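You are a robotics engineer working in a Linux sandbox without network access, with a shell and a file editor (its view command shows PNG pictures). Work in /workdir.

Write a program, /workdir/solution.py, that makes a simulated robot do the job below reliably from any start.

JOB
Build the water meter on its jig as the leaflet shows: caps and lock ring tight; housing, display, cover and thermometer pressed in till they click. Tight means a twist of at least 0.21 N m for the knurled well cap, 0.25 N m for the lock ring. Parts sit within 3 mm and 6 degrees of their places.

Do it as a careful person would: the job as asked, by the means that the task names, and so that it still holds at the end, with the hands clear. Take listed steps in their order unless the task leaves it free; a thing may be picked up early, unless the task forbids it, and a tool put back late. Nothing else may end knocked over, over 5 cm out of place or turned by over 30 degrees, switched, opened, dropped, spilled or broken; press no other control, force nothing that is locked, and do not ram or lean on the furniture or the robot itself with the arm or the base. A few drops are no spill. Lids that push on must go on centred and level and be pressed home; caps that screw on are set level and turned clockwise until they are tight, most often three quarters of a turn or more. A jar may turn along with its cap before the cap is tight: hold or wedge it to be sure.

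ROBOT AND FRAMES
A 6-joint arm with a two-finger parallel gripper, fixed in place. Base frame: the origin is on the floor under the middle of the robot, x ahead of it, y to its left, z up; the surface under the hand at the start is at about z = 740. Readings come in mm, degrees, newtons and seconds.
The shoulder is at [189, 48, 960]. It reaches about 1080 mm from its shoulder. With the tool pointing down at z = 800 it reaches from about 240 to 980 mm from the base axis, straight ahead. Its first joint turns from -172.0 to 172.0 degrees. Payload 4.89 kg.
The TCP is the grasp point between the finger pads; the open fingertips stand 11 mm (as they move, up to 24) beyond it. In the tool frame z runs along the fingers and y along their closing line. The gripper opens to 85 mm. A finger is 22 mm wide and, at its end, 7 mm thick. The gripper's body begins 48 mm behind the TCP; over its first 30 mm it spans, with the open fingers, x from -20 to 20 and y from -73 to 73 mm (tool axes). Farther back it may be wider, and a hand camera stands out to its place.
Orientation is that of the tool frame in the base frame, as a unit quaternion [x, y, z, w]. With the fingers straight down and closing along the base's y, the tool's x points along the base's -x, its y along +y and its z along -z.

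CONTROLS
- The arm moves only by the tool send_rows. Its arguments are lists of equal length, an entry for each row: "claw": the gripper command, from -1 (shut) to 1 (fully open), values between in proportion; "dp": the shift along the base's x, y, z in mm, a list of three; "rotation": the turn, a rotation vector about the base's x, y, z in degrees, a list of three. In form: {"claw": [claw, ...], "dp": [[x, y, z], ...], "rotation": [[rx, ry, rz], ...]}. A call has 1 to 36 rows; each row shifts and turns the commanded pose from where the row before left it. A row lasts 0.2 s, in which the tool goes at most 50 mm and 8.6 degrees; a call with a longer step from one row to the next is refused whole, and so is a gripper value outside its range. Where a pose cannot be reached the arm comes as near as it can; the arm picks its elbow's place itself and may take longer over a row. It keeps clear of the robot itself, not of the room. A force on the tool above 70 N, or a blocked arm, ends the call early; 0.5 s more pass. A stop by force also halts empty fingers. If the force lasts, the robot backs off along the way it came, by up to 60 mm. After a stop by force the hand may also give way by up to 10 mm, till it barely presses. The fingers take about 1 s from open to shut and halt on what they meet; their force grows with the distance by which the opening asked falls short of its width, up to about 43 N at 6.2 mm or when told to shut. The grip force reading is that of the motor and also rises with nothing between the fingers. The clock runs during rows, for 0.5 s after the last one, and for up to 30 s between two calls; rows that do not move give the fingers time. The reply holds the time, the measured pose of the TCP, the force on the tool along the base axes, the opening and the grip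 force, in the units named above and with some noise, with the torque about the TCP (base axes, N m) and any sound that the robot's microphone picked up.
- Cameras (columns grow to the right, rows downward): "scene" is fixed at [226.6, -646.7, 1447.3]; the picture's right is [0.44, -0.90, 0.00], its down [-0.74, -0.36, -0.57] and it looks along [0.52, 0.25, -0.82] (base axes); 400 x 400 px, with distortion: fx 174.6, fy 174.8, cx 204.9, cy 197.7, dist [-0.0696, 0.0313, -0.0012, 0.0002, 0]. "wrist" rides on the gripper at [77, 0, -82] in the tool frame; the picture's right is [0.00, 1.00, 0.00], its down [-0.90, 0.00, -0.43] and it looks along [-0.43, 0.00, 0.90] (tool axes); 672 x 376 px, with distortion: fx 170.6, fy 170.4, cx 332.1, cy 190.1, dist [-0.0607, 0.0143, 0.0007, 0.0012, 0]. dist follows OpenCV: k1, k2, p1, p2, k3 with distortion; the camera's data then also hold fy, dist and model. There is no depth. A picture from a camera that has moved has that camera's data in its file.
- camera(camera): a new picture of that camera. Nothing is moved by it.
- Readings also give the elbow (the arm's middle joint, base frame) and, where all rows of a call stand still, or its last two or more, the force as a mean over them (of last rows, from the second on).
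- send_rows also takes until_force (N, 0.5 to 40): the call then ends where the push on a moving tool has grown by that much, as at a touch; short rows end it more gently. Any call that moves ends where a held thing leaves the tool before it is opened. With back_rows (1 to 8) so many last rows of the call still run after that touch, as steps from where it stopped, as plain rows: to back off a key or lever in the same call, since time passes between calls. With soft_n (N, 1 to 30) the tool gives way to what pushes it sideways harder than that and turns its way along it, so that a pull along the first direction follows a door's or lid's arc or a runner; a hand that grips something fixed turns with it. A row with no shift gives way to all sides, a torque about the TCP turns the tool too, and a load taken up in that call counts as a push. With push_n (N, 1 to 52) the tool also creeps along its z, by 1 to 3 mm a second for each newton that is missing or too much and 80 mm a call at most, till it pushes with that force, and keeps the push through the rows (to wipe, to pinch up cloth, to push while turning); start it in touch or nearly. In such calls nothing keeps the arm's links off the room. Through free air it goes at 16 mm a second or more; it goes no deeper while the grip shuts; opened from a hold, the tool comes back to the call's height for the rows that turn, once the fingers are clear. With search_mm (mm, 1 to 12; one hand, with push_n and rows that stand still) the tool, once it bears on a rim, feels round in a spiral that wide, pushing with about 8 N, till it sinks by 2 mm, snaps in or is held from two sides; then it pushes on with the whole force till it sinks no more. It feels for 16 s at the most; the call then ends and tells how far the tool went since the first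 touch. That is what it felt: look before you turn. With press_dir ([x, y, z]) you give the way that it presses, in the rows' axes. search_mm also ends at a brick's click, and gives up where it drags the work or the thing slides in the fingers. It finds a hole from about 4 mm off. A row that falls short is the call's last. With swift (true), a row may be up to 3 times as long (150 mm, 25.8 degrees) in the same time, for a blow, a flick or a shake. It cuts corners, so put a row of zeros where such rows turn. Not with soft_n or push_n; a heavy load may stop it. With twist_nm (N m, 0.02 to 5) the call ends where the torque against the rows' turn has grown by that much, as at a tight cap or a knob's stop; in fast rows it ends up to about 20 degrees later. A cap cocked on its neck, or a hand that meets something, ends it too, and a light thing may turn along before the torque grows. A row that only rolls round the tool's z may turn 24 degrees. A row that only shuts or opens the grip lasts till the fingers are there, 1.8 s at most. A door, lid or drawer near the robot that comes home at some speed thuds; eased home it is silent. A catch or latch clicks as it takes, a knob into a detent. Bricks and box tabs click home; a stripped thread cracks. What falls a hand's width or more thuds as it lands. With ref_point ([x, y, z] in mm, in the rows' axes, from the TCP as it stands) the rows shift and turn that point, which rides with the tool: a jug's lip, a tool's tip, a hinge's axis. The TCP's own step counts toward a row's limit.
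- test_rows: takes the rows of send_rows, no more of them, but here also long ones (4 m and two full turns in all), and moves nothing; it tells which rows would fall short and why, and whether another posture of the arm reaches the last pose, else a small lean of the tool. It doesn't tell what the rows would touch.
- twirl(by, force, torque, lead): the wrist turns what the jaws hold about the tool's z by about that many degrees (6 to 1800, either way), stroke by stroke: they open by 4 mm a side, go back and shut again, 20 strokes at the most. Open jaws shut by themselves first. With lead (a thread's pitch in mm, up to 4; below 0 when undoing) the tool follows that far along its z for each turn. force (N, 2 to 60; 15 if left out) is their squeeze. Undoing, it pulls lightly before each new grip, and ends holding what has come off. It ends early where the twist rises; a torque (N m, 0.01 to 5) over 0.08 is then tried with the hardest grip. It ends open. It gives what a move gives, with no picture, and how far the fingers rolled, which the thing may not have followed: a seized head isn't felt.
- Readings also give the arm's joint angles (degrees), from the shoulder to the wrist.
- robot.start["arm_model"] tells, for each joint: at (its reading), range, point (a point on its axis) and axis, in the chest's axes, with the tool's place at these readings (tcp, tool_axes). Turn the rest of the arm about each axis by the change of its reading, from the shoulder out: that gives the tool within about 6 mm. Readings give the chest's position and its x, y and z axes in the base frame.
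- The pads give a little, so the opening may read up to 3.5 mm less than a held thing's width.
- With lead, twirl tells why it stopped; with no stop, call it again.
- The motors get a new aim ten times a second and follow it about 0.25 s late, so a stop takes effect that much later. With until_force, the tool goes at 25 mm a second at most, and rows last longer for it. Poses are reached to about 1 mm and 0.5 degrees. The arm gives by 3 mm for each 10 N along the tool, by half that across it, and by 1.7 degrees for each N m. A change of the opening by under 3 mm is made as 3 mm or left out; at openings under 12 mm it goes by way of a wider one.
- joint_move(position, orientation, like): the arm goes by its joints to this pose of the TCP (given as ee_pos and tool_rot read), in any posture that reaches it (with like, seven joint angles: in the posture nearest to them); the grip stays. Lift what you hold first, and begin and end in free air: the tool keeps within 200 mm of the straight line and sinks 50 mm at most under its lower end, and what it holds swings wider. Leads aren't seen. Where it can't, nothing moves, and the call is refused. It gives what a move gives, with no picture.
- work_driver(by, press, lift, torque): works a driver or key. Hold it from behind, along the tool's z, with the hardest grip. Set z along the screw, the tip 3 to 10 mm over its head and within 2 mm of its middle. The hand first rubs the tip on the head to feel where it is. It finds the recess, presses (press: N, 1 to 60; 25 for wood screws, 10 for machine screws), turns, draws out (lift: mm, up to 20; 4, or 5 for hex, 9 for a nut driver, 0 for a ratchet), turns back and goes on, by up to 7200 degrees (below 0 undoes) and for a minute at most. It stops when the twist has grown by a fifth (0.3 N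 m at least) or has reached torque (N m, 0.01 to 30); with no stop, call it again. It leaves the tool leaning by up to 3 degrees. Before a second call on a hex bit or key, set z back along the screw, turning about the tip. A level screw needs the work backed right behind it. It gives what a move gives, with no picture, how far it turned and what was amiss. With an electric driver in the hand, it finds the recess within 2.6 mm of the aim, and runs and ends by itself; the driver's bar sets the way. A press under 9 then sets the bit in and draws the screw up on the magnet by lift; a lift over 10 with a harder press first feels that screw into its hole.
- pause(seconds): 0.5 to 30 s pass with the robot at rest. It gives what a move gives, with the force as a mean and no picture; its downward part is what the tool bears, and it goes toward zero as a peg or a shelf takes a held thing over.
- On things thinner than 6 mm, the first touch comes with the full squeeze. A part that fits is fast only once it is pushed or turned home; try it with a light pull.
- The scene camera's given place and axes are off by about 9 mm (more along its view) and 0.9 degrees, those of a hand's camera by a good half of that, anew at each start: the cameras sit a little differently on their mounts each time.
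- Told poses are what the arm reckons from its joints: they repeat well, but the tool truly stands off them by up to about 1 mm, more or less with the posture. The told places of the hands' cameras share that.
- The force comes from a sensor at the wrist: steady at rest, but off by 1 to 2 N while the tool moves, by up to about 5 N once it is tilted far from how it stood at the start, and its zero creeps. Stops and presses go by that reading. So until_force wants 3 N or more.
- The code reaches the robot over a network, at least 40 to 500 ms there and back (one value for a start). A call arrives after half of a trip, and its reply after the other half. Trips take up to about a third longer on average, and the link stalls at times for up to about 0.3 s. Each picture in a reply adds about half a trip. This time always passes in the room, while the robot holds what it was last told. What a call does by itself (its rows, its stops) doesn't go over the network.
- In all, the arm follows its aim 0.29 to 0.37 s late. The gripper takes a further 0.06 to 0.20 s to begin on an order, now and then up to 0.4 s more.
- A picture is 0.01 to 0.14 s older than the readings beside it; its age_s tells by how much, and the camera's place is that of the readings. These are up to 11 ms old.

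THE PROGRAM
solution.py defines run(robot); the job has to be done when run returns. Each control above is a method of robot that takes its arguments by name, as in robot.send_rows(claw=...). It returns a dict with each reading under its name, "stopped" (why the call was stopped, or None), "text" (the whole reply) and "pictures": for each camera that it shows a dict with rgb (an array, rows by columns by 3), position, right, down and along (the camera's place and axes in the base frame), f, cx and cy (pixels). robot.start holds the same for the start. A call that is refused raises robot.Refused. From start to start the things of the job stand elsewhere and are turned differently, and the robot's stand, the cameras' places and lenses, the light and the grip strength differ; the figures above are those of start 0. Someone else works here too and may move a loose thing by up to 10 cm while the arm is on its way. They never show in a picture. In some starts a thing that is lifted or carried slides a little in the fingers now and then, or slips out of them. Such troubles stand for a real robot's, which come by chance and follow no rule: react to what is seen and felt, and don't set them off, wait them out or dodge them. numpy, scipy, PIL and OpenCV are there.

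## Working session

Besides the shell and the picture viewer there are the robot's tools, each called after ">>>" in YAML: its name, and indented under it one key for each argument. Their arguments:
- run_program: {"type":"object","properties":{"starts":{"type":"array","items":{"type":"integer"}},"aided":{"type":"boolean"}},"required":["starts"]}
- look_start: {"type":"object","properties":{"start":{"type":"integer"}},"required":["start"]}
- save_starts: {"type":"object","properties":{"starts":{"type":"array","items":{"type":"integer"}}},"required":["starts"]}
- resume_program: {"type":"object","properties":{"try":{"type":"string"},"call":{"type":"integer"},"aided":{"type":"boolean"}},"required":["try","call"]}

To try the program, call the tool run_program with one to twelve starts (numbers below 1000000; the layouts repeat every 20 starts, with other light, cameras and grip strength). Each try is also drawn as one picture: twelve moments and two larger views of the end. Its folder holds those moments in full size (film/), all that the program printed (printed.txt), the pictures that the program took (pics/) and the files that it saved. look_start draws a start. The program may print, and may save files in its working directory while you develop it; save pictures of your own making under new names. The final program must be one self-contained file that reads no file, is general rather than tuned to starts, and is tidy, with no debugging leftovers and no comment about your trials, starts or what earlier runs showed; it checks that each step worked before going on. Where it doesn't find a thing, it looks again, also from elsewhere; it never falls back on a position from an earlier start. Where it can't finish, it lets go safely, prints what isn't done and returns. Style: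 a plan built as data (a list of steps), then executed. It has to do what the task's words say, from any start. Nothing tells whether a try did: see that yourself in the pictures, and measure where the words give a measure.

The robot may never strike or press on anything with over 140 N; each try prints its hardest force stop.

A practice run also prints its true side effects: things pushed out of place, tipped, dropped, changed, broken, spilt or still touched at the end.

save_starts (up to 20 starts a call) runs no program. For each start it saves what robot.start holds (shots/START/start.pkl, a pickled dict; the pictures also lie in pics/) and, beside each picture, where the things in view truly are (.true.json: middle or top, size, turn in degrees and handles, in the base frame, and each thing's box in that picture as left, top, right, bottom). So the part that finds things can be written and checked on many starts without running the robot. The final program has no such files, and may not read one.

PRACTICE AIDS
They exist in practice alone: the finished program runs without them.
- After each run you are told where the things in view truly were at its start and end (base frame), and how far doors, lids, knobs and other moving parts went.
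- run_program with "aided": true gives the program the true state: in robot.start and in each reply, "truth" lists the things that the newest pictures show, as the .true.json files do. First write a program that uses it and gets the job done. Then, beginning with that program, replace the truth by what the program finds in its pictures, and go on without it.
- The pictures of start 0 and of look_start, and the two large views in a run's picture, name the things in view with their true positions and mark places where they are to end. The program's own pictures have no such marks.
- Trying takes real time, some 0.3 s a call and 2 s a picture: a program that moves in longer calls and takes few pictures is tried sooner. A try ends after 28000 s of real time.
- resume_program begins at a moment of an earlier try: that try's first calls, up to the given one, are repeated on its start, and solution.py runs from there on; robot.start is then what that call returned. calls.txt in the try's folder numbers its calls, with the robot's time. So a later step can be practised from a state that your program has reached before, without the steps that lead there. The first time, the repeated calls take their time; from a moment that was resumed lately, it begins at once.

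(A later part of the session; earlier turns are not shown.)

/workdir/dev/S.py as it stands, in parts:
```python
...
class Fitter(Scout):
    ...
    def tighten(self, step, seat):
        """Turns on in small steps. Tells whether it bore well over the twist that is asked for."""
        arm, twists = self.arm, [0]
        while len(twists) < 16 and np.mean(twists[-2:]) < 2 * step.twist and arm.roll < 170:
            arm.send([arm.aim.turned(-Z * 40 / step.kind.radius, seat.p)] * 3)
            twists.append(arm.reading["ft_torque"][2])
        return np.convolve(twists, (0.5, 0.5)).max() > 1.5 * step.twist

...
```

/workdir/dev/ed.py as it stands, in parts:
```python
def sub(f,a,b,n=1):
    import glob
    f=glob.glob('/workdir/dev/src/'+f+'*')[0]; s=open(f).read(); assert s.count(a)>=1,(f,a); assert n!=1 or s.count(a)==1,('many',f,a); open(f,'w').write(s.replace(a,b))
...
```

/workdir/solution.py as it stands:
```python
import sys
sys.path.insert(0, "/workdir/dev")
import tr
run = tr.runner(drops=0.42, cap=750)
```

```bash
cd /workdir/dev; python3 - <<'E'
from ed import *
sub('g_','''Tells whether it bore well over the twist that is asked for."""''','''Tells whether it bore well over the twist that is asked for, and more than once."""''')
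sub('g_','''return np.convolve(twists, (0.5, 0.5)).max() > 1.5 * step.twist''','''return len(twists) > 2 and sorted(twists)[-2] > 1.45 * step.twist''')
E
sh build.sh; awk 'length>120' S.py; python3 -m pyflakes S.py 2>&1 | head; cat src/g_fitter.py src/h_plan.py
```

```text
python3.13: No module named pyflakes
# ---------------------------------------------------------------- looking about

HEADROOM = 14               # kept under the hand and its load on the way

# Places of the camera in the jig's frame, each with the hand's turn and tilt.
OVERVIEWS = ((0, -110, 350), (0, -30, 260), (-150, -150, 350), (150, -150, 350), (0, 60, 400))
JIG_VIEWS = ((50, -50, 185, 60, 0), (60, -90, 140, 40, 30), (0, -10, 180, 0, 0),
             (-60, -90, 140, -40, 30), (-50, -50, 185, -60, 0))
SWEEPS = (
    ((150, -180, 205, 0, 0), (350, -180, 205, 0, 0), (350, -30, 205, 0, 0), (150, -30, 205, 0, 0), *JIG_VIEWS,
     (-150, -30, 205, 0, 0), (-350, -30, 205, 0, 0), (-350, -180, 205, 0, 0), (-150, -180, 205, 0, 0)),
    (*((x, -190, 190, -70, 0) for x in (-450, -270, -90, 90, 270)),
     *((x, -10, 190, 70, 0) for x in (440, 270, 90, -90, -270))))


class Scout:
    """Takes the hand about over the bench, and finds things there."""

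    def __init__(self, robot):
        self.arm = Arm(robot)
        self.scene = None
        self.load = self.held = None        # the part in the hand, and its pose in the tool frame
        self.leeway = 0                     # how much the fingers may open where they set it down

    def needed_height(self, hand, relief, opening):
        """How high the hand has to be there to clear everything, also a part that has been moved."""
        points = [hand_points(round(width)) for width in (self.arm.width, opening)]
        if self.load:
            points.append(self.held(self.load.kind.points(3)))
        points = hand(np.vstack(points))
        return hand.p[2] - min(relief.gap(points, 20) - HEADROOM, points[:, 2].min() - BENCH_Z - TALLEST)

    def travel(self, goal, opening=None):
        """Goes straight up, over whatever is in the way, and straight down to the goal."""
        arm, relief = self.arm, self.scene.relief()
        route = [arm.aim, *arm.path(arm.aim, goal, 30)]
        heights = maximum_filter([max(pose.p[2], self.needed_height(pose, relief, opening or arm.width))
                                  for pose in route], 3, mode="nearest")
        heights = np.minimum(np.maximum.accumulate(heights), np.maximum.accumulate(heights[::-1])[::-1])
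        route = [Pose((*pose.p[:2], height), pose.R) for pose, height in zip(route, heights)]
        if heights[0] > arm.aim.p[2] + 3:
            arm.move(route[0])
        arm.opening = opening or arm.opening
        arm.move(*route[1:])
        if heights[-1] > goal.p[2] + 3:
            arm.move(goal)

    def look_from(self, x, y, z, yaw=0, tilt=0):
        """A picture from that place in the jig's frame, or from as near as the hand can get."""
        R = self.scene.frame.R @ pointing(90 + yaw, tilt)
        hand = Pose(self.scene.frame((x, y, z)) - R @ TOLD_MOUNT.p, R)
        relief = self.scene.relief()
        for _ in range(40):
            hand += Z * max(0, self.needed_height(hand, relief, 85) - hand.p[2])
            excess = Posture(hand).stretch - np.clip(Posture(hand).stretch, REACH[0] + 50, REACH[1] - 15)
            if excess:
                hand -= (excess + np.sign(excess)) * unit((hand.p - SHOULDER) * (1, 1, 0))
            elif relief.by_wall(hand.p, *Posture(hand).joints):
                hand -= 15 * relief.frame.R[:, 1]
            else:
                break
        with suppress(OutOfReach):
            self.travel(hand, 85)
        return self.arm.look()

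    def look_round(self, point):
        """Close pictures of a point from three sides."""
        spot = self.scene.frame.inverse(point)
        return [self.look_from(*(spot + turn(Z * yaw) @ (0, -65, 90)), yaw, 30) for yaw in (-70, 0, 70)]

    def take_bearings(self, kinds):
        """Finds the jig, the camera's true mount, the trays and the parts."""
        arm = self.arm
        pictures = arm.reading["pictures"]
        bench = find_bench([View(pictures["scene"], Camera()), View(pictures["wrist"], arm.wrist_camera)])
        self.scene = scene = Scene(bench)
        for place in OVERVIEWS:
            jig = find_jig([self.look_from(*place)], bench)
            if jig.score > GOOD:
                break
        else:
            raise Trouble("the jig is not in sight")
        scene.jig.pose, views = jig.pose, []
        for sweep in SWEEPS:
            views += [self.look_from(*place) for place in sweep]
            calibrate(arm.wrist_camera, [scene.jig], views, (8, 6, 5, 4, 4, 3, 3, 2, 2, 1.5, 1))
            if scene.find_furniture(views):
                break
        else:
            raise Trouble("the trays and the leaflet are not all in sight")
        calibrate(arm.wrist_camera, [scene.jig, *scene.trays], views, (2, 1.5, 1, 1))
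        scene.parts = [Thing(kind) for kind in (*kinds, HOLDER)]
        scene.assign([find for kind in scene.lost_kinds() if kind.stands
                      for find in scene.upright_finds(kind, views, scene.bench, BENCH_HALF)], SURE)
        hunches = self.search(scene.lost_kinds(), views, scene.bench, BENCH_HALF)
        self.search_bench([kind for kind in scene.lost_kinds() if kind.holds], SWEEPS[1:], hunches)

    def look_over(self):
        """Measures anew where the jig and the trays stand, for a push can shift them."""
        scene, views = self.scene, [self.look_from(*place) for place in SWEEPS[0]]
        scene.shift(scene.jig, scene.sight_jig(views))
        scene.find_furniture(views)

    def search(self, kinds, views, frame, half):
        """Takes a close look where the pictures hint at lost parts. Gives all that it made out there."""
        scene, close = self.scene, []
        for kind in filter(scene.lost, kinds):
            hints = [*(scene.upright_finds(kind, views, frame, half) if kind.stands else ()),
                     *scene.toppled_finds(kind, views, frame, half)]
            if any(part.lost_at for part in scene.lost(kind)):
                hints += scene.perched_finds(kind, views, scene.frame, (90, 40))
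            for place in scene.leads(hints, 2 + len(scene.lost(kind))):
                if scene.lost(kind):
                    close += scene.inspect(kind, place, self.look_round(place))
                    scene.assign([find for find in close if find.pose.tilt < 45], SURE)
            scene.assign(close, GOOD)
        return close

    def search_bench(self, kinds, sweeps, hunches):
        """Searches the whole bench; for what stays lost, the best of the weak finds has to do."""
        for sweep in sweeps:
            if any(map(self.scene.lost, kinds)):
                views = [self.look_from(*place) for place in sweep]
                hunches = hunches + self.search(kinds, views, self.scene.bench, BENCH_HALF)
        self.scene.assign(hunches, FAIR)


# ---------------------------------------------------------------- fitting parts

ATTEMPTS = 10
GENTLE = 4.5                # the jaws are asked for this much less than the part's width
STROKE = 135                # the last joint turns this far to either side when screwing
LEAD = 2 / 360              # the threads' advance per degree
SEATED = Slack((0.7, 0.7, 3), (2, 2, 2))
IN_HAND = Slack((0.5, 0.5, 0.3), (0, 0, 0))


class Step(NamedTuple):
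    kind: Kind
    seat: tuple                 # where the part's foot ends, in the jig's frame
    fastening: str = ""         # "screw", "click", or nothing for a part that is just set in
    travel: float = 0           # how far the fastening takes it down from where it first rests
    twist: float = 0            # N m at which it counts as tight
    any_grasp: bool = True      # whether a leaning hand may fit it


class Fitter(Scout):
    """Fetches parts and fits them."""

    def seat(self, step):
        return self.scene.frame @ Pose(step.seat)

    def install(self, step):
        loose = [part for part in self.scene.parts if part.kind is step.kind and not part.seated]
        part, shunned, searches = max(loose, key=lambda part: bool(part.pose)), [], 0
        for _ in range(ATTEMPTS):
            try:
                self.free_hand()
                self.locate(part, step)
                self.arm.clicked = False
                if not self.is_in_seat(part.pose, step, step.travel):
                    self.insert(step, self.fetch(part, step, shunned))
                {"screw": self.screw, "click": self.click, "": self.let_go}[step.fastening](step)
                self.check(part, step)
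                return
            except Trouble as trouble:
                print(f"{step.kind.name}: {trouble}")
                searches += isinstance(trouble, Lost)
                if searches == 2:
                    break
                if part.pose and self.is_in_seat(part.pose, step, step.travel):
                    part.lose()
        raise Trouble(f"the {step.kind.name} could not be fitted")

    def is_in_seat(self, pose, step, above=0):
        kind, seat = step.kind, self.seat(step)
        offset = pose(Z * kind.height / 2) - seat(Z * kind.height / 2)
        askew = max(pose.tilt, abs(wrap(pose.yaw - seat.yaw, kind.period or 1)))
        return np.hypot(*offset[:2]) < 2.5 and -2.5 < offset[2] < above + 2.2 and askew < 6

    def sight_in_seat(self, part, step, views):
        """How the part sits in or on its seat."""
        find = best_of(self.scene.judged(step.kind, self.seat(step) + Z * above, views, SEATED, part)
                       for above in {0, step.travel})
        for pose in () if step.fastening else step.kind.reversals(self.seat(step)):
            find = best_of([find, self.scene.judged(step.kind, pose, views, SEATED, part).doubted(0.8)])
        plain = len(views) == 1 or self.is_in_seat(find.pose, step)
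        return find if plain else self.scene.or_leaning(find, views, part)

    def locate(self, part, step):
        """Looks for a lost part: in its seat, round its last place, then all over the bench."""
        scene, kind, hunches = self.scene, part.kind, []
        if not part.pose and part.lost_at:
            place = np.r_[part.lost_at[-1][:2], scene.relief().at(part.lost_at[-1], 10) + 10]
            views = self.look_round(place)
            find = self.sight_in_seat(part, step, views)
            hunches = scene.inspect(kind, place, views)
            if find.score > max([GOOD] + [hunch.score for hunch in hunches]):
                part.pose = find.pose
            scene.assign(hunches, GOOD)
            hunches += self.search([kind], views, Pose((*place[:2], BENCH_Z), scene.frame.R), (130, 130))
        if not part.pose:
            self.search_bench([kind], SWEEPS, hunches)
        if not part.pose:
            raise Lost(f"the {kind.name} is nowhere in sight")

    def plan(self, part, step, shunned, done):
        """The next move and its sort: to the seat, or to a free spot from which to take the part anew."""
        kind, relief = part.kind, self.scene.relief(part)
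        goals = {"seat": twins(kind, self.seat(step)), **parking_poses(kind, part.pose, self.scene.frame, relief)}
        best, least = (None, None), np.inf
        for shallow, way in product((False, True), goals):
            extra = DETOURS[way] + REPEAT_COST * done.count(way) + SHALLOW_COST * shallow
            options = grasps(kind, shallow, way == "seat" and not step.any_grasp)
            move = best_move(options, twins(kind, part.pose), goals[way], relief, least - extra, shunned)
            if move.grasp:
                best, least = (move, way), move.cost + extra
        return best

    def fetch(self, part, step, shunned):
        """Takes the part in a grasp that suits its seat. Gives the move that is planned for it."""
        done = []
        for _ in range(8):
            move, way = self.plan(part, step, shunned, done)
            if not move:
                self.shove(part, shunned)
            elif self.pick(part, move, shunned):
                if way == "seat":
                    return move
                self.park(move.place)
                done.append(way)
        raise Trouble("no grasp suits its seat")

    def shove(self, part, shunned):
        """Pushes or drags a part that there is no room to take gently toward the open."""
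        arm = self.arm
        hand, shift = best_shove(part.kind, part.pose, self.scene.relief(), self.scene.relief(part), shunned)
        if not hand:
            part.lose()
            raise Trouble("there is no room to take it")
        shunned.append(hand.R)
        self.travel(hand + Z * 30, 0)
        arm.grip(0)
        arm.feel(-Z * 30, 4, 3)
        if arm.pose.p[2] < hand.p[2] + 5:
            arm.feel(shift, 8, 4)
            part.pose += 0.8 * (arm.pose.p - hand.p)
            arm.move(arm.aim - 3 * unit(shift))
        self.look_over()
        self.look_again(part)

    def look_again(self, part):
        """Looks how a part that was just moved has come to lie."""
        place, views = part.middle, self.look_round(part.middle)
        part.pose = None
        self.scene.assign(self.scene.inspect(part.kind, place, views), FAIR)
        if not part.pose:
            part.lost_at.append(place)
            raise Trouble("it did not stay where it was put")

    def pick(self, part, move, shunned):
        """Takes a last look at the part and grips it. Tells if it did, or the plan needs renewing.

        If it fails, this turn of the hand stays among the `shunned` ones.
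        """
        arm, kind, hand, expected = self.arm, part.kind, move.pick.hand, part.pose
        shunned.append(hand.R)
        up = unit(Z - hand.R[2, 1] * hand.R[:, 1])
        depth = expected(kind.points())[:, 2].max() - hand(hand_points(move.pick.opening))[:, 2].min()
        self.travel(hand + up * (depth + 18), move.pick.opening)
        find = self.scene.confirmed(part, [arm.look()])
        if find.score < FAIR / min(2, 1 + part.losses_near(find.middle)):
            part.lose()
            raise Trouble("it is not where it was")
        part.pose, change = find.pose, find.pose @ expected.inverse
        if np.linalg.norm(change(hand.p) - hand.p) > 3 or np.linalg.norm(turn_of(change.R)) > 8:
            shunned.pop()
            return False
        hand = change @ hand
        arm.move(hand + up * (depth + 3))
        arm.feel(hand.p - arm.aim.p - Z * (1.5 if expected.tilt > 45 else 0), 5, 4)
        reached = arm.pose.p[2] - hand.p[2] < 1.8
        if reached:
            arm.grip(max(0, move.grasp.width - GENTLE))
        if not reached or abs(arm.width - move.grasp.width) > 2.5:
            arm.grip(move.pick.opening)
            arm.move(hand + up * (depth + 18))
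            part.lose()
            raise Trouble("the fingers did not close on it" if reached else "something is in the fingers' way")
        shunned.pop()
        self.load, part.pose, arm.holding = part, None, True
        self.held = move.grasp.held + (hand.p - arm.pose.p) @ hand.R * (1, 0, 1)
        return True

    def lower(self, goal):
        """Brings the load over its goal and feels it down. Tells whether it came to rest."""
        kind = self.load.kind
        below = self.scene.relief().at(level_grid(Pose(goal.p), (kind.radius + 3,) * 2, 2), 1).max()
        lift = max(0, below - goal(kind.points())[:, 2].min()) + 10
        self.travel(goal @ self.held.inverse + Z * lift)
        return self.arm.feel(-Z * (lift + 5), step=3)

    def allow_for_slide(self, slide):
        """Looks whether the load has slid that far down in the fingers, and notes it if so."""
        view, kind = self.arm.look(), self.load.kind
        cover = [(hand_solids(view.width)[:-2], view.hand), *self.scene.cover(view.hand(self.held.p))]
        poses = [view.hand @ self.held - Z * down for down in (0, slide)]
        firm, slid = (match(kind, fit(kind, pose, [view], IN_HAND, (1.5, 1), cover), [view], cover) for pose in poses)
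        if slid > max(firm + 0.05, FAIR):
            self.held = view.hand.inverse @ poses[1]

    def load_height(self, goal):
        return (self.arm.pose @ self.held).p[2] - goal.p[2]

    def insert(self, step, move):
        """Sets the load into its seat, feeling for the way in if it catches on a rim."""
        arm, goal = self.arm, move.place.hand @ move.grasp.held
        self.leeway, arm.clicked = move.place.opening - move.grasp.width, False
        if not self.lower(goal):
            raise Trouble("nothing was felt where it should rest")
        for force, options in ((6, {"soft_n": 1}), (8, {"search_mm": 4}), (6, {"soft_n": 1}), (0, None)):
            if 1.5 < self.load_height(goal) - step.travel < 15:
                self.allow_for_slide(self.load_height(goal) - step.travel)
            if force and self.load_height(goal) > step.travel + 1.5:
                arm.push(force, 12, **options)
        if self.load_height(goal) > step.travel + 2.2:
            raise Trouble("it does not go in")

    def park(self, stance):
        """Sets the load down on the bench and looks how it has come to lie."""
        part, self.leeway = self.load, 14
        self.lower(stance.hand @ self.held)
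        self.let_go()
        self.look_again(part)

    def let_go(self, step=None):
        arm = self.arm
        if self.load:
            if arm.reading["ft_force"][2] - arm.idle_force > 4:
                arm.push(2)
            self.load.pose, self.load = arm.pose @ self.held, None
            arm.open(self.leeway)

    def free_hand(self):
        """After a failure: parks a part that is still held, or notes where it was lost."""
        part, arm = self.load, self.arm
        if part and arm.holding and arm.width > arm.opening + 2.5:
            relief = self.scene.relief()
            for goals in parking_poses(part.kind, arm.pose @ self.held, self.scene.frame, relief).values():
                stance = best_stance(Grasp(0, self.held, round(arm.width)), goals, relief)
                if stance.hand:
                    self.park(stance)
                    return self.look_over()
            raise Trouble("there is no room to set it down")
        if part:
            part.pose, self.load = arm.pose @ self.held, None
            part.lose()

    def screw(self, step):
        """Turns a cap or ring clockwise, stroke by stroke, until it is tight."""
        arm, seat, hold = self.arm, self.seat(step), step.kind.holds[0]
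        hand = seat + Z * (step.travel + hold.level + 1 - BITE + tip_depth(hold.width))
        hand.R = pointing(Posture(Pose(hand.p, FINGERS_DOWN)).swing + STROKE)
        holding, free = bool(self.load), step.travel / LEAD - 70
        if holding:
            arm.grip(0)
            arm.push(5, soft_n=1)
            self.load.pose, self.load = seat + Z * step.travel, None
        else:
            free = 0
            self.travel(hand, hold.width + 9)
        for stroke in range(8):
            if stroke or not holding:
                arm.move(hand)
                arm.grip(0)
            try:
                start, roll, room = arm.aim, arm.roll, STROKE + 5 - arm.roll
                fast = np.arange(0, max(1, min(free, room)), 15)
                angles = np.r_[fast[1:], np.arange(fast[-1] + 2, room, 2) if free < room else []]
                stopped = arm.send([start.turned(-Z * angle, seat.p) - Z * angle * LEAD for angle in angles],
                                   twist_nm=1.3 * step.twist)
                free -= arm.roll - roll
                if stopped and self.tighten(step, seat):
                    return
            finally:
                arm.open(9)
        raise Trouble("it does not get tight")

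    def tighten(self, step, seat):
        """Turns on in small steps. Tells whether it bore well over the twist that is asked for, and more than once."""
        arm, twists = self.arm, [0]
        while len(twists) < 16 and np.mean(twists[-2:]) < 2 * step.twist and arm.roll < 170:
            arm.send([arm.aim.turned(-Z * 40 / step.kind.radius, seat.p)] * 3)
            twists.append(arm.reading["ft_torque"][2])
        return len(twists) > 2 and sorted(twists)[-2] > 1.45 * step.twist

    def click(self, step):
        """Presses a part home: while holding it, and if that is not enough, from above."""
        arm, top = self.arm, step.kind.solids[0]
        if self.load:
            arm.grip(0)
            if step.travel > 3 and not arm.clicked:
                self.enter_socket()
            self.press((14, 22, 28, 34))
            self.let_go()
        if not arm.clicked:
            opening = 2 * top.half[-1] - 8
            hand = Pose(self.seat(step)(Z * (top.z[1] + tip_depth(opening))), self.scene.frame.R @ pointing(180))
            self.travel(hand + Z * (step.travel + 10), opening)
            arm.feel(-Z * (step.travel + 14))
            self.press((25, 35, 45, 52))
            arm.push(2)
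        if not arm.clicked:
            print(f"{step.kind.name}: no click was heard")

    def enter_socket(self):
        """A long plug yields to a light push unless it stands on the socket's rim: then it feels for the way in."""
        arm, rim = self.arm, self.arm.pose.p[2]
        for options in ({}, {"search_mm": 3}, {"search_mm": 5}):
            arm.push(19, **options)
            if arm.pose.p[2] < rim - 1:
                return
        raise Trouble("it does not enter its socket")

    def press(self, forces):
        for force in forces:
            if not self.arm.clicked:
                self.arm.push(force)

    def check(self, part, step):
        """Looks whether the part sits in its place; if it doesn't seem to, again from three sides."""
        self.arm.move(self.arm.aim + Z * 45)
        views = [self.arm.look()]
        if np.linalg.norm(self.scene.sight_jig(views).p - self.scene.jig.pose.p) > 1:
            self.look_over()
        find = self.sight_in_seat(part, step, views)
        if find.score < (GOOD + FAIR) / 2 or not self.is_in_seat(find.pose, step):
            find = self.sight_in_seat(part, step, self.look_round(part.middle))
        if find.score < FAIR:
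            part.lose()
            raise Trouble("it is not in its seat")
        part.pose = find.pose
        if not self.is_in_seat(find.pose, step):
            raise Trouble("it does not sit right")
        if step.kind.marks and abs(wrap(find.pose.yaw - self.seat(step).yaw)) > 90:
            print(f"{step.kind.name}: its print faces the wrong way")
        part.pose, part.seated = self.seat(step), True

    def stand_clear(self):
        self.free_hand()
        R = self.scene.frame.R @ pointing(90)
        self.travel(Pose(self.scene.frame((0, -200, 260)), R), 85)


# ---------------------------------------------------------------- the job

PLAN = [
    Step(STRAINER, (-56, 0, 26.3)),
    Step(CARTRIDGE, (56, 0, 26.3)),
    Step(CAP, (-56, 0, 45), "screw", 6, twist=0.21, any_grasp=False),
    Step(CAP, (56, 0, 45), "screw", 6, twist=0.21, any_grasp=False),
    Step(CHAMBER, (0, 0, 34)),
    Step(IMPELLER, (0, 0, 39.1)),
    Step(SEAL, (0, 0, 62.4), any_grasp=False),
    Step(MAGNET, (0, 0, 84.4)),
    Step(BELL, (0, 0, 67.3)),
    Step(LOCK_RING, (0, 0, 54), "screw", 6, twist=0.25, any_grasp=False),
    Step(SHIELD, (0, 0, 80.2)),
    Step(HOUSING, (0, 0, 80.2), "click", 1.2, any_grasp=False),
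    Step(CELL, (0, 27.2, 84.2)),
    Step(CELL, (0, -27.2, 84.2)),
    Step(BOARD, (0, 0, 111.4), any_grasp=False),
    Step(DISPLAY, (0, 0, 113.6), "click", 7.5, any_grasp=False),
    Step(THERMOMETER, (81.2, 0, 44.5), "click", 1.3),
    Step(COVER, (0, 0, 96.3), "click", 1.4, any_grasp=False),
]


def run(robot):
    fitter, to_do = Fitter(robot), list(PLAN)
    try:
        fitter.take_bearings([step.kind for step in PLAN])
        while to_do:
            fitter.install(to_do[0])
            to_do.pop(0)
    except Trouble as trouble:
        print(f"Stopped: {trouble}.")
    try:
        if fitter.scene:
            fitter.stand_clear()
    except Trouble as trouble:
        print(f"While standing clear: {trouble}.")
    print("Not done: " + ", ".join(step.kind.name for step in to_do) if to_do else "The water meter is built.")
```

```bash
cd /workdir/dev; time python3 mock2.py 2>&1 | tail -25
```

```text
shove Trouble it did not stay where it was put 17s
plan ('lying',) 21s
fetch Trouble it is not where it was 21s
check Trouble it is not in its seat 9s
locate Trouble the lithium cell is nowhere in sight 96s
lithium cell True 12s
knurled well cap True 4s
display block True 3s
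head cover True 3s
head housing True 3s
lock ring True 7s
sealing bell True 5s
measuring chamber True 10s
non-return cartridge True 8s
real	3m39.715s
user	2m55.358s
sys	0m1.176s
```

```bash
cd /workdir/dev; cp S.py ../solution.py; cp S.py sol_025.py; cp -r src src_025; df -h /workdir | tail -1; du -sh ../runs
```

```text
/dev/vda        252G  4.5G   77G   6% /
3.1G	../runs
```

>>> run_program:
  starts: [324,325,326,327,328,329,330,331,332,333,334,335]

```text
start 324: the program ran to its end; ended at 948 s after 444 calls; force stops 0; side effects: none; picture: runs/025_start324/film.png
truly, at the start (base frame, mm): measuring chamber middle [752.0, -221.0, 763.0], turned 31.0 degrees; impeller middle [810.0, -247.0, 771.0], turned 61.0 degrees; drive magnet middle [338.0, -471.0, 748.0], turned -59.0 degrees; bowl seal middle [821.0, -14.0, 752.0], turned -135.0 degrees; sealing bell middle [776.0, -119.0, 759.0], turned 106.0 degrees; shield ring middle [493.0, -528.0, 750.0], turned -102.0 degrees; lithium cell middle [465.0, -393.0, 753.0], turned -44.0 degrees; lithium cell middle [266.0, -536.0, 757.0], turned 148.0 degrees; meter circuit board middle [302.0, -585.0, 759.0], turned -133.0 degrees; knurled well cap middle [991.0, -172.0, 751.0], turned -162.0 degrees; knurled well cap middle [938.0, -119.0, 755.0], turned 128.0 degrees; lock ring middle [869.0, -162.0, 756.0], turned -61.0 degrees; head housing middle [455.0, -604.0, 763.0], turned -133.0 degrees; display block middle [507.0, -424.0, 748.0], turned -35.0 degrees; head cover middle [393.0, -670.0, 764.0], turned -133.0 degrees; plug-in thermometer middle [348.0, -521.0, 751.0], turned -17.0 degrees
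truly, at the end (base frame, mm): knurled well cap middle [629.0, -446.0, 796.0], turned 85.0 degrees; knurled well cap middle [708.0, -366.0, 796.0], turned 115.0 degrees; lock ring middle [669.0, -406.0, 806.0], turned -67.0 degrees; head housing middle [669.0, -406.0, 839.0], turned -135.0 degrees; display block middle [668.0, -406.0, 862.0], turned -135.0 degrees; head cover middle [669.0, -406.0, 856.0], turned -135.0 degrees; plug-in thermometer middle [612.0, -464.0, 803.0], turned -93.0 degrees; meter body jig middle [669.0, -406.0, 771.0], turned -135.0 degrees; wet parts tray middle [816.0, -137.0, 745.0], turned -135.0 degrees; head parts tray middle [397.0, -571.0, 748.0], turned -133.0 degrees; water meter leaflet middle [754.0, -596.0, 873.0], turned -134.0 degrees
The water meter is built.

start 325: the program ran to its end; ended at 875 s after 411 calls; force stops 0; side effects: none; picture: runs/025_start325/film.png
truly, at the start (base frame, mm): mesh strainer middle [903.0, -52.0, 763.0], turned 80.0 degrees; measuring chamber middle [876.0, -140.0, 763.0], turned -38.0 degrees; impeller middle [1061.0, -141.0, 767.0], turned -121.0 degrees; drive magnet middle [537.0, -451.0, 748.0], turned -84.0 degrees; bowl seal middle [908.0, 42.0, 752.0], turned -138.0 degrees; sealing bell middle [841.0, -19.0, 759.0], turned -138.0 degrees; shield ring middle [596.0, -463.0, 750.0], turned -147.0 degrees; lithium cell middle [573.0, -424.0, 757.0], turned 71.0 degrees; lithium cell middle [704.0, -479.0, 753.0], turned 117.0 degrees; meter circuit board middle [435.0, -549.0, 759.0], turned -135.0 degrees; knurled well cap middle [934.0, -102.0, 755.0], turned 143.0 degrees; knurled well cap middle [1001.0, -54.0, 755.0], turned 142.0 degrees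; lock ring middle [775.0, -80.0, 756.0], turned -138.0 degrees; head housing middle [608.0, -593.0, 763.0], turned -50.0 degrees; display block middle [465.0, -449.0, 752.0], turned -19.0 degrees; head cover middle [498.0, -618.0, 764.0], turned -125.0 degrees
truly, at the end (base frame, mm): knurled well cap middle [779.0, -296.0, 796.0], turned 148.0 degrees; knurled well cap middle [700.0, -375.0, 796.0], turned 165.0 degrees; lock ring middle [739.0, -336.0, 806.0], turned -143.0 degrees; head housing middle [739.0, -336.0, 839.0], turned 45.0 degrees; display block middle [740.0, -336.0, 862.0], turned -135.0 degrees; head cover middle [739.0, -336.0, 856.0], turned -135.0 degrees; plug-in thermometer middle [682.0, -393.0, 803.0], turned 180.0 degrees; meter body jig middle [739.0, -336.0, 771.0], turned -135.0 degrees; wet parts tray middle [898.0, -81.0, 745.0], turned -138.0 degrees; head parts tray middle [530.0, -538.0, 748.0], turned -135.0 degrees
The water meter is built.

start 326: the program ran to its end; ended at 940 s after 425 calls; force stops 0; side effects: none; picture: runs/025_start326/film.png
truly, at the start (base frame, mm): mesh strainer middle [925.0, 14.0, 763.0], turned 148.0 degrees; non-return cartridge middle [805.0, -43.0, 763.0], turned 129.0 degrees; measuring chamber middle [739.0, -57.0, 763.0], turned -128.0 degrees; impeller middle [761.0, 11.0, 771.0], turned -40.0 degrees; drive magnet middle [366.0, -337.0, 748.0], turned 137.0 degrees; bowl seal middle [785.0, 137.0, 752.0], turned -128.0 degrees; sealing bell middle [717.0, 79.0, 759.0], turned 80.0 degrees; shield ring middle [504.0, -351.0, 750.0], turned 45.0 degrees; lithium cell middle [469.0, -240.0, 753.0], turned -97.0 degrees; lithium cell middle [251.0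, -335.0, 753.0], turned 71.0 degrees; meter circuit board middle [299.0, -421.0, 759.0], turned -133.0 degrees; knurled well cap middle [843.0, 67.0, 755.0], turned -28.0 degrees; knurled well cap middle [906.0, 58.0, 755.0], turned -92.0 degrees; lock ring middle [673.0, -5.0, 756.0], turned -128.0 degrees; head housing middle [448.0, -422.0, 763.0], turned -8.0 degrees; display block middle [346.0, -380.0, 752.0], turned -53.0 degrees
truly, at the end (base frame, mm): knurled well cap middle [673.0, -190.0, 796.0], turned -37.0 degrees; knurled well cap middle [593.0, -269.0, 796.0], turned -93.0 degrees; lock ring middle [633.0, -230.0, 806.0], turned -135.0 degrees; head housing middle [633.0, -230.0, 839.0], turned 45.0 degrees; display block middle [634.0, -230.0, 862.0], turned -135.0 degrees; head cover middle [633.0, -230.0, 856.0], turned -135.0 degrees; plug-in thermometer middle [575.0, -287.0, 803.0], turned -116.0 degrees; meter body jig middle [633.0, -230.0, 771.0], turned -135.0 degrees; wet parts tray middle [795.0, 14.0, 745.0], turned -128.0 degrees; head parts tray middle [394.0, -406.0, 748.0], turned -133.0 degrees
head cover: it slipped out of the fingers
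The water meter is built.

start 327: the program ran to its end; ended at 854 s after 401 calls; force stops 0; side effects: none; picture: runs/025_start327/film.png
truly, at the start (base frame, mm): mesh strainer middle [803.0, -105.0, 763.0], turned 138.0 degrees; non-return cartridge middle [787.0, 72.0, 763.0], turned 145.0 degrees; measuring chamber middle [719.0, -71.0, 763.0], turned -162.0 degrees; impeller middle [743.0, -165.0, 771.0], turned 133.0 degrees; drive magnet middle [383.0, -356.0, 748.0], turned 145.0 degrees; bowl seal middle [768.0, 118.0, 752.0], turned -138.0 degrees; sealing bell middle [707.0, 34.0, 759.0], turned 155.0 degrees; shield ring middle [439.0, -386.0, 750.0], turned -126.0 degrees; lithium cell middle [267.0, -321.0, 753.0], turned -93.0 degrees; lithium cell middle [317.0, -479.0, 757.0], turned -121.0 degrees; meter circuit board middle [253.0, -464.0, 759.0], turned -135.0 degrees; knurled well cap middle [796.0, 27.0, 755.0], turned -52.0 degrees; knurled well cap middle [859.0, -8.0, 755.0], turned 149.0 degrees; lock ring middle [634.0, -2.0, 756.0], turned -138.0 degrees; head housing middle [405.0, -489.0, 763.0], turned -135.0 degrees; display block middle [414.0, -306.0, 750.0], turned 80.0 degrees
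truly, at the end (base frame, mm): knurled well cap middle [558.0, -305.0, 796.0], turned -27.0 degrees; knurled well cap middle [637.0, -225.0, 796.0], turned 153.0 degrees; lock ring middle [598.0, -265.0, 806.0], turned -143.0 degrees; head housing middle [598.0, -265.0, 839.0], turned -135.0 degrees; display block middle [598.0, -265.0, 862.0], turned -135.0 degrees; head cover middle [598.0, -265.0, 856.0], turned -135.0 degrees; plug-in thermometer middle [540.0, -322.0, 803.0], turned -167.0 degrees; meter body jig middle [598.0, -265.0, 771.0], turned -135.0 degrees; wet parts tray middle [757.0, -5.0, 745.0], turned -138.0 degrees; head parts tray middle [349.0, -453.0, 748.0], turned -135.0 degrees; water meter leaflet middle [792.0, -353.0, 873.0], turned -133.0 degrees
The water meter is built.

start 328: the program ran to its end; ended at 1000 s after 479 calls; force stops 0; side effects: none; picture: runs/025_start328/film.png
truly, at the start (base frame, mm): mesh strainer middle [848.0, -278.0, 759.0], turned -45.0 degrees; non-return cartridge middle [691.0, -35.0, 759.0], turned 23.0 degrees; measuring chamber middle [862.0, -182.0, 763.0], turned -80.0 degrees; impeller middle [811.0, -148.0, 771.0], turned -72.0 degrees; drive magnet middle [394.0, -510.0, 748.0], turned 100.0 degrees; bowl seal middle [784.0, -24.0, 752.0], turned -135.0 degrees; sealing bell middle [658.0, -130.0, 759.0], turned 80.0 degrees; shield ring middle [490.0, -550.0, 750.0], turned -140.0 degrees; lithium cell middle [332.0, -393.0, 747.0], turned 39.0 degrees; lithium cell middle [328.0, -522.0, 757.0], turned -65.0 degrees; meter circuit board middle [280.0, -555.0, 759.0], turned -140.0 degrees; knurled well cap middle [742.0, -100.0, 755.0], turned 46.0 degrees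; knurled well cap middle [902.0, -143.0, 755.0], turned -135.0 degrees; lock ring middle [720.0, -220.0, 756.0], turned 17.0 degrees; head housing middle [429.0, -594.0, 763.0], turned -140.0 degrees; display block middle [458.0, -419.0, 750.0], turned 28.0 degrees
truly, at the end (base frame, mm): knurled well cap middle [672.0, -331.0, 796.0], turned 52.0 degrees; knurled well cap middle [593.0, -410.0, 796.0], turned 83.0 degrees; lock ring middle [633.0, -371.0, 806.0], turned 27.0 degrees; head housing middle [633.0, -371.0, 839.0], turned -135.0 degrees; display block middle [633.0, -370.0, 862.0], turned -135.0 degrees; head cover middle [633.0, -371.0, 856.0], turned -134.0 degrees; plug-in thermometer middle [576.0, -428.0, 803.0], turned -92.0 degrees; meter body jig middle [633.0, -371.0, 771.0], turned -135.0 degrees; wet parts tray middle [779.0, -147.0, 745.0], turned -135.0 degrees; head parts tray middle [376.0, -554.0, 748.0], turned -140.0 degrees
The water meter is built.

start 329: the program ran to its end; ended at 1179 s after 525 calls; force stops 0; side effects: none; picture: runs/025_start329/film.png
truly, at the start (base frame, mm): mesh strainer middle [945.0, -140.0, 763.0], turned 42.0 degrees; non-return cartridge middle [769.0, -66.0, 759.0], turned -72.0 degrees; measuring chamber middle [855.0, -241.0, 763.0], turned 123.0 degrees; impeller middle [942.0, -242.0, 771.0], turned -143.0 degrees; drive magnet middle [429.0, -500.0, 748.0], turned 97.0 degrees; bowl seal middle [914.0, -27.0, 752.0], turned -132.0 degrees; sealing bell middle [864.0, -124.0, 759.0], turned 142.0 degrees; shield ring middle [527.0, -512.0, 750.0], turned 12.0 degrees; lithium cell middle [456.0, -472.0, 757.0], turned 102.0 degrees; lithium cell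 middle [376.0, -474.0, 757.0], turned -94.0 degrees; meter circuit board middle [368.0, -594.0, 759.0], turned -124.0 degrees; knurled well cap middle [980.0, -106.0, 755.0], turned 74.0 degrees; knurled well cap middle [1041.0, -156.0, 755.0], turned -170.0 degrees; lock ring middle [793.0, -161.0, 756.0], turned -132.0 degrees; head housing middle [522.0, -588.0, 763.0], turned -124.0 degrees; display block middle [510.0, -353.0, 748.0], turned 108.0 degrees
truly, at the end (base frame, mm): knurled well cap middle [664.0, -412.0, 796.0], turned 92.0 degrees; knurled well cap middle [743.0, -333.0, 796.0], turned -178.0 degrees; lock ring middle [703.0, -372.0, 806.0], turned -122.0 degrees; head housing middle [703.0, -372.0, 839.0], turned -135.0 degrees; display block middle [704.0, -373.0, 862.0], turned -135.0 degrees; head cover middle [703.0, -372.0, 856.0], turned -135.0 degrees; plug-in thermometer middle [646.0, -429.0, 803.0], turned -85.0 degrees; meter body jig middle [703.0, -372.0, 771.0], turned -135.0 degrees; head parts tray middle [460.0, -565.0, 748.0], turned -124.0 degrees; wet parts tray middle [916.0, -150.0, 745.0], turned -132.0 degrees
knurled well cap: it does not sit right
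The water meter is built.

start 330: the program ran to its end; ended at 14 s after 11 calls; force stops 0; side effects: none; picture: runs/025_start330/film.png
truly, at the start (base frame, mm): mesh strainer middle [738.0, -187.0, 763.0], turned -178.0 degrees; non-return cartridge middle [715.0, -279.0, 759.0], turned 142.0 degrees; measuring chamber middle [656.0, -167.0, 763.0], turned 150.0 degrees; impeller middle [627.0, -107.0, 771.0], turned 112.0 degrees; drive magnet middle [422.0, -354.0, 744.0], turned 76.0 degrees; bowl seal middle [734.0, 37.0, 752.0], turned -139.0 degrees; sealing bell middle [712.0, -72.0, 759.0], turned -156.0 degrees; shield ring middle [446.0, -450.0, 750.0], turned 97.0 degrees; lithium cell middle [273.0, -423.0, 757.0], turned -144.0 degrees; lithium cell middle [375.0, -401.0, 757.0], turned -38.0 degrees; meter circuit board middle [229.0, -490.0, 759.0], turned -139.0 degrees; knurled well cap middle [616.0, -38.0, 755.0], turned 145.0 degrees; knurled well cap middle [765.0, -130.0, 755.0], turned -155.0 degrees; lock ring middle [835.0, -80.0, 756.0], turned 35.0 degrees; head housing middle [380.0, -524.0, 763.0], turned -139.0 degrees; display block middle [373.0, -283.0, 748.0], turned 9.0 degrees
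truly, at the end (base frame, mm): mesh strainer middle [738.0, -187.0, 763.0], turned -178.0 degrees; non-return cartridge middle [715.0, -279.0, 759.0], turned 142.0 degrees; measuring chamber middle [656.0, -167.0, 763.0], turned 150.0 degrees; impeller middle [627.0, -107.0, 771.0], turned 112.0 degrees; drive magnet middle [422.0, -354.0, 744.0], turned 76.0 degrees; bowl seal middle [734.0, 37.0, 752.0], turned -139.0 degrees; sealing bell middle [712.0, -72.0, 759.0], turned -156.0 degrees; shield ring middle [446.0, -450.0, 750.0], turned 97.0 degrees; lithium cell middle [273.0, -423.0, 757.0], turned -144.0 degrees; lithium cell middle [375.0, -401.0, 757.0], turned -38.0 degrees; meter circuit board middle [229.0, -490.0, 759.0], turned -139.0 degrees; knurled well cap middle [616.0, -38.0, 755.0], turned 145.0 degrees; knurled well cap middle [765.0, -130.0, 755.0], turned -155.0 degrees; lock ring middle [835.0, -80.0, 756.0], turned 35.0 degrees; head housing middle [380.0, -524.0, 763.0], turned -139.0 degrees; display block middle [373.0, -283.0, 748.0], turned 9.0 degrees
Stopped: the jig is not in sight.
While standing clear: it is out of the arm's reach.
Not done: mesh strainer, non-return cartridge, knurled well cap, knurled well cap, measuring chamber, impeller, bowl seal, drive magnet, sealing bell, lock ring, shield ring, head housing, lithium cell, lithium cell, meter circuit board, display block, plug-in thermometer, head cover

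start 331: the program ran to its end; ended at 942 s after 440 calls; force stops 0; side effects: none; picture: runs/025_start331/film.png
truly, at the start (base frame, mm): mesh strainer middle [883.0, -30.0, 759.0], turned 115.0 degrees; non-return cartridge middle [719.0, -74.0, 763.0], turned 49.0 degrees; measuring chamber middle [674.0, -38.0, 763.0], turned -134.0 degrees; impeller middle [765.0, 11.0, 771.0], turned -152.0 degrees; drive magnet middle [283.0, -437.0, 748.0], turned -44.0 degrees; bowl seal middle [739.0, 169.0, 752.0], turned -132.0 degrees; sealing bell middle [678.0, 103.0, 759.0], turned -132.0 degrees; shield ring middle [457.0, -307.0, 750.0], turned 170.0 degrees; lithium cell middle [325.0, -255.0, 757.0], turned -107.0 degrees; lithium cell middle [434.0, -482.0, 753.0], turned -66.0 degrees; meter circuit board middle [264.0, -366.0, 759.0], turned -135.0 degrees; knurled well cap middle [782.0, 125.0, 755.0], turned -32.0 degrees; knurled well cap middle [831.0, 57.0, 755.0], turned 16.0 degrees; lock ring middle [617.0, 36.0, 756.0], turned -132.0 degrees; head housing middle [416.0, -390.0, 763.0], turned -135.0 degrees; display block middle [383.0, -167.0, 750.0], turned 73.0 degrees
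truly, at the end (base frame, mm): knurled well cap middle [555.0, -234.0, 796.0], turned -28.0 degrees; knurled well cap middle [634.0, -155.0, 796.0], turned 4.0 degrees; lock ring middle [595.0, -195.0, 806.0], turned -140.0 degrees; head housing middle [595.0, -195.0, 839.0], turned -134.0 degrees; display block middle [595.0, -195.0, 864.0], turned -135.0 degrees; head cover middle [595.0, -195.0, 856.0], turned -135.0 degrees; plug-in thermometer middle [538.0, -252.0, 803.0], turned -179.0 degrees; meter body jig middle [595.0, -195.0, 771.0], turned -135.0 degrees; wet parts tray middle [740.0, 46.0, 745.0], turned -132.0 degrees; head parts tray middle [359.0, -355.0, 748.0], turned -135.0 degrees
The water meter is built.

start 332: the program ran to its end; ended at 1065 s after 469 calls; force stops 0; side effects: none; picture: runs/025_start332/film.png
truly, at the start (base frame, mm): mesh strainer middle [738.0, -68.0, 763.0], turned -158.0 degrees; non-return cartridge middle [728.0, -333.0, 759.0], turned 8.0 degrees; measuring chamber middle [649.0, -191.0, 763.0], turned -124.0 degrees; impeller middle [713.0, -178.0, 771.0], turned 138.0 degrees; bowl seal middle [725.0, 8.0, 752.0], turned -140.0 degrees; sealing bell middle [656.0, -50.0, 759.0], turned -140.0 degrees; shield ring middle [319.0, -516.0, 750.0], turned 175.0 degrees; lithium cell middle [413.0, -401.0, 753.0], turned -48.0 degrees; lithium cell middle [377.0, -377.0, 753.0], turned 69.0 degrees; meter circuit board middle [221.0, -558.0, 759.0], turned -136.0 degrees; knurled well cap middle [741.0, -213.0, 755.0], turned 37.0 degrees; knurled well cap middle [807.0, -137.0, 755.0], turned -15.0 degrees; lock ring middle [587.0, -107.0, 756.0], turned -140.0 degrees; head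 housing middle [373.0, -585.0, 763.0], turned -136.0 degrees; display block middle [344.0, -325.0, 748.0], turned -83.0 degrees; head cover middle [308.0, -648.0, 764.0], turned -136.0 degrees
truly, at the end (base frame, mm): knurled well cap middle [523.0, -411.0, 796.0], turned -79.0 degrees; knurled well cap middle [602.0, -331.0, 796.0], turned -27.0 degrees; lock ring middle [562.0, -371.0, 806.0], turned 167.0 degrees; head housing middle [562.0, -371.0, 839.0], turned -135.0 degrees; display block middle [563.0, -372.0, 862.0], turned -135.0 degrees; head cover middle [562.0, -371.0, 856.0], turned -135.0 degrees; plug-in thermometer middle [505.0, -428.0, 803.0], turned -90.0 degrees; meter body jig middle [562.0, -371.0, 771.0], turned -135.0 degrees; wet parts tray middle [710.0, -114.0, 745.0], turned -140.0 degrees; head parts tray middle [317.0, -549.0, 748.0], turned -136.0 degrees
lock ring: it slipped out of the fingers
head housing: the arm was stopped (stopped in row 3: the held thing left the tool; the commanded pose is now the measured one)
head housing: no click was heard
The water meter is built.

start 333: the program ran to its end; ended at 1054 s after 464 calls; force stops 0; side effects: none; picture: runs/025_start333/film.png
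truly, at the start (base frame, mm): mesh strainer middle [950.0, -180.0, 759.0], turned -115.0 degrees; non-return cartridge middle [912.0, -218.0, 759.0], turned -116.0 degrees; measuring chamber middle [756.0, -142.0, 763.0], turned -51.0 degrees; impeller middle [779.0, -241.0, 771.0], turned -175.0 degrees; drive magnet middle [425.0, -354.0, 748.0], turned 152.0 degrees; bowl seal middle [819.0, 11.0, 752.0], turned -135.0 degrees; sealing bell middle [768.0, -57.0, 759.0], turned 158.0 degrees; shield ring middle [571.0, -506.0, 750.0], turned -102.0 degrees; lithium cell middle [559.0, -412.0, 753.0], turned -66.0 degrees; lithium cell middle [423.0, -446.0, 757.0], turned -50.0 degrees; meter circuit board middle [329.0, -513.0, 759.0], turned -139.0 degrees; knurled well cap middle [875.0, -82.0, 755.0], turned -43.0 degrees; knurled well cap middle [895.0, -127.0, 755.0], turned -130.0 degrees; lock ring middle [692.0, -116.0, 756.0], turned -135.0 degrees; head housing middle [466.0, -536.0, 763.0], turned -162.0 degrees; display block middle [306.0, -420.0, 750.0], turned 114.0 degrees
truly, at the end (base frame, mm): knurled well cap middle [708.0, -296.0, 796.0], turned -39.0 degrees; knurled well cap middle [629.0, -376.0, 796.0], turned -110.0 degrees; lock ring middle [668.0, -336.0, 806.0], turned -140.0 degrees; head housing middle [668.0, -336.0, 839.0], turned -135.0 degrees; display block middle [668.0, -336.0, 862.0], turned -135.0 degrees; head cover middle [668.0, -336.0, 856.0], turned -135.0 degrees; plug-in thermometer middle [611.0, -394.0, 803.0], turned -164.0 degrees; meter body jig middle [668.0, -336.0, 771.0], turned -135.0 degrees; wet parts tray middle [815.0, -112.0, 745.0], turned -135.0 degrees; head parts tray middle [425.0,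 -509.0, 748.0], turned -139.0 degrees
impeller: it is not where it was
The water meter is built.

start 334: the program ran to its end; ended at 932 s after 418 calls; force stops 0; side effects: none; picture: runs/025_start334/film.png
truly, at the start (base frame, mm): mesh strainer middle [778.0, 38.0, 763.0], turned -19.0 degrees; non-return cartridge middle [596.0, -95.0, 759.0], turned -167.0 degrees; measuring chamber middle [815.0, -77.0, 763.0], turned -150.0 degrees; impeller middle [766.0, -46.0, 771.0], turned -133.0 degrees; drive magnet middle [319.0, -352.0, 748.0], turned -139.0 degrees; bowl seal middle [755.0, 98.0, 752.0], turned -120.0 degrees; sealing bell middle [711.0, 20.0, 759.0], turned -120.0 degrees; shield ring middle [466.0, -443.0, 750.0], turned -139.0 degrees; lithium cell middle [373.0, -310.0, 757.0], turned -42.0 degrees; lithium cell middle [439.0, -283.0, 753.0], turned 0.0 degrees; meter circuit board middle [256.0, -453.0, 759.0], turned -139.0 degrees; knurled well cap middle [652.0, 54.0, 751.0], turned 55.0 degrees; knurled well cap middle [867.0, 19.0, 755.0], turned 146.0 degrees; lock ring middle [666.0, -58.0, 756.0], turned -120.0 degrees; head housing middle [406.0, -489.0, 763.0], turned -139.0 degrees; display block middle [241.0, -342.0, 748.0], turned -119.0 degrees
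truly, at the end (base frame, mm): knurled well cap middle [558.0, -304.0, 796.0], turned 90.0 degrees; knurled well cap middle [637.0, -226.0, 796.0], turned 151.0 degrees; lock ring middle [597.0, -265.0, 806.0], turned -127.0 degrees; head housing middle [597.0, -265.0, 839.0], turned -135.0 degrees; display block middle [598.0, -265.0, 862.0], turned -135.0 degrees; head cover middle [597.0, -265.0, 856.0], turned -135.0 degrees; plug-in thermometer middle [540.0, -322.0, 803.0], turned -166.0 degrees; meter body jig middle [597.0, -265.0, 771.0], turned -135.0 degrees; head parts tray middle [352.0, -449.0, 748.0], turned -139.0 degrees; wet parts tray middle [784.0, -22.0, 745.0], turned -120.0 degrees
lithium cell: it is not where it was
meter circuit board: it slipped out of the fingers
The water meter is built.

start 335: the program ran to its end; ended at 919 s after 416 calls; force stops 0; side effects: none; picture: runs/025_start335/film.png
truly, at the start (base frame, mm): mesh strainer middle [966.0, -165.0, 759.0], turned 70.0 degrees; non-return cartridge middle [741.0, 19.0, 759.0], turned 26.0 degrees; measuring chamber middle [751.0, -175.0, 763.0], turned -135.0 degrees; impeller middle [815.0, -156.0, 771.0], turned -41.0 degrees; drive magnet middle [471.0, -315.0, 744.0], turned -154.0 degrees; bowl seal middle [819.0, 11.0, 752.0], turned -135.0 degrees; sealing bell middle [774.0, -57.0, 759.0], turned 10.0 degrees; shield ring middle [427.0, -547.0, 750.0], turned 132.0 degrees; lithium cell middle [556.0, -406.0, 753.0], turned -59.0 degrees; lithium cell middle [529.0, -366.0, 753.0], turned 164.0 degrees; meter circuit board middle [346.0, -561.0, 759.0], turned -138.0 degrees; knurled well cap middle [905.0, -239.0, 751.0], turned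 -141.0 degrees; knurled well cap middle [893.0, -107.0, 755.0], turned 113.0 degrees; lock ring middle [692.0, -116.0, 756.0], turned -135.0 degrees; head housing middle [509.0, -612.0, 763.0], turned -48.0 degrees; display block middle [374.0, -483.0, 752.0], turned -47.0 degrees
truly, at the end (base frame, mm): knurled well cap middle [629.0, -376.0, 796.0], turned -90.0 degrees; knurled well cap middle [708.0, -297.0, 796.0], turned 102.0 degrees; lock ring middle [668.0, -336.0, 806.0], turned -142.0 degrees; head housing middle [668.0, -336.0, 839.0], turned 45.0 degrees; display block middle [668.0, -336.0, 862.0], turned -135.0 degrees; head cover middle [668.0, -336.0, 856.0], turned -135.0 degrees; plug-in thermometer middle [611.0, -393.0, 803.0], turned -149.0 degrees; meter body jig middle [668.0, -336.0, 771.0], turned -135.0 degrees; wet parts tray middle [814.0, -112.0, 745.0], turned -135.0 degrees
display block: it slipped out of the fingers
The water meter is built.
```

```bash
cd /workdir; ls runs/025_start330 runs/025_start330/pics; cat runs/025_start330/calls.txt; sed -n 1,60p dev/src/d_scene.py
```

```text
runs/025_start330:
calls.txt
film
film.png
pics
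printed.txt
solution.py

runs/025_start330/pics:
000_scene.json
000_scene.png
000_wrist.json
000_wrist.png
002_wrist.json
002_wrist.png
005_wrist.json
005_wrist.png
007_wrist.json
007_wrist.png
009_wrist.json
009_wrist.png
012_wrist.json
012_wrist.png
1 3.0 s send_rows
2 3.3 s camera
3 5.0 s send_rows
4 5.4 s camera
5 7.2 s send_rows
6 7.5 s camera
7 9.2 s send_rows
8 9.5 s camera
9 11.2 s send_rows
10 11.6 s camera
11 14.1 s send_rows


# ---------------------------------------------------------------- the scene

# Matches that settle where a thing is from afar and from near, and that do if nothing is better.
SURE, GOOD, FAIR = 0.5, 0.38, 0.22


@dataclass(eq=False)
class Thing:
    kind: Kind
    pose: Pose = None           # None while it is lost or in the hand
    seated: bool = False
    lost_at: list = field(default_factory=list)     # where it was each time that it had to be looked for anew

    @property
    def middle(self):
        return self.pose(Z * self.kind.height / 2)

    def lose(self):
        self.lost_at.append(self.middle)
        self.pose = None

    def losses_near(self, place):
        return sum(np.linalg.norm(place - other) < 15 for other in self.lost_at)


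class Find(NamedTuple):
    score: float
    kind: Kind
    pose: Pose
    extent: int = 1             # how many edge points the score rests on

    @property
    def middle(self):
        return self.pose(Z * self.kind.height / 2)

    @property
    def weight(self):
        """Between rival poses, the one that explains more edges has the advantage."""
        return self.score * self.extent ** (1 / 3)

    def doubted(self, share):
        return self._replace(score=self.score * share)


def best_of(finds):
    return max(finds, key=lambda find: find.score)


def weightiest(finds):
    return max(finds, key=lambda find: find.weight)


class Relief:
    """The heights of things over the bench, on a millimetre grid."""
    HALF = np.array([700, 560])
    BESIDE = 220                # furniture beyond the bench's ends may be that high

    def __init__(self, bench, things):
```

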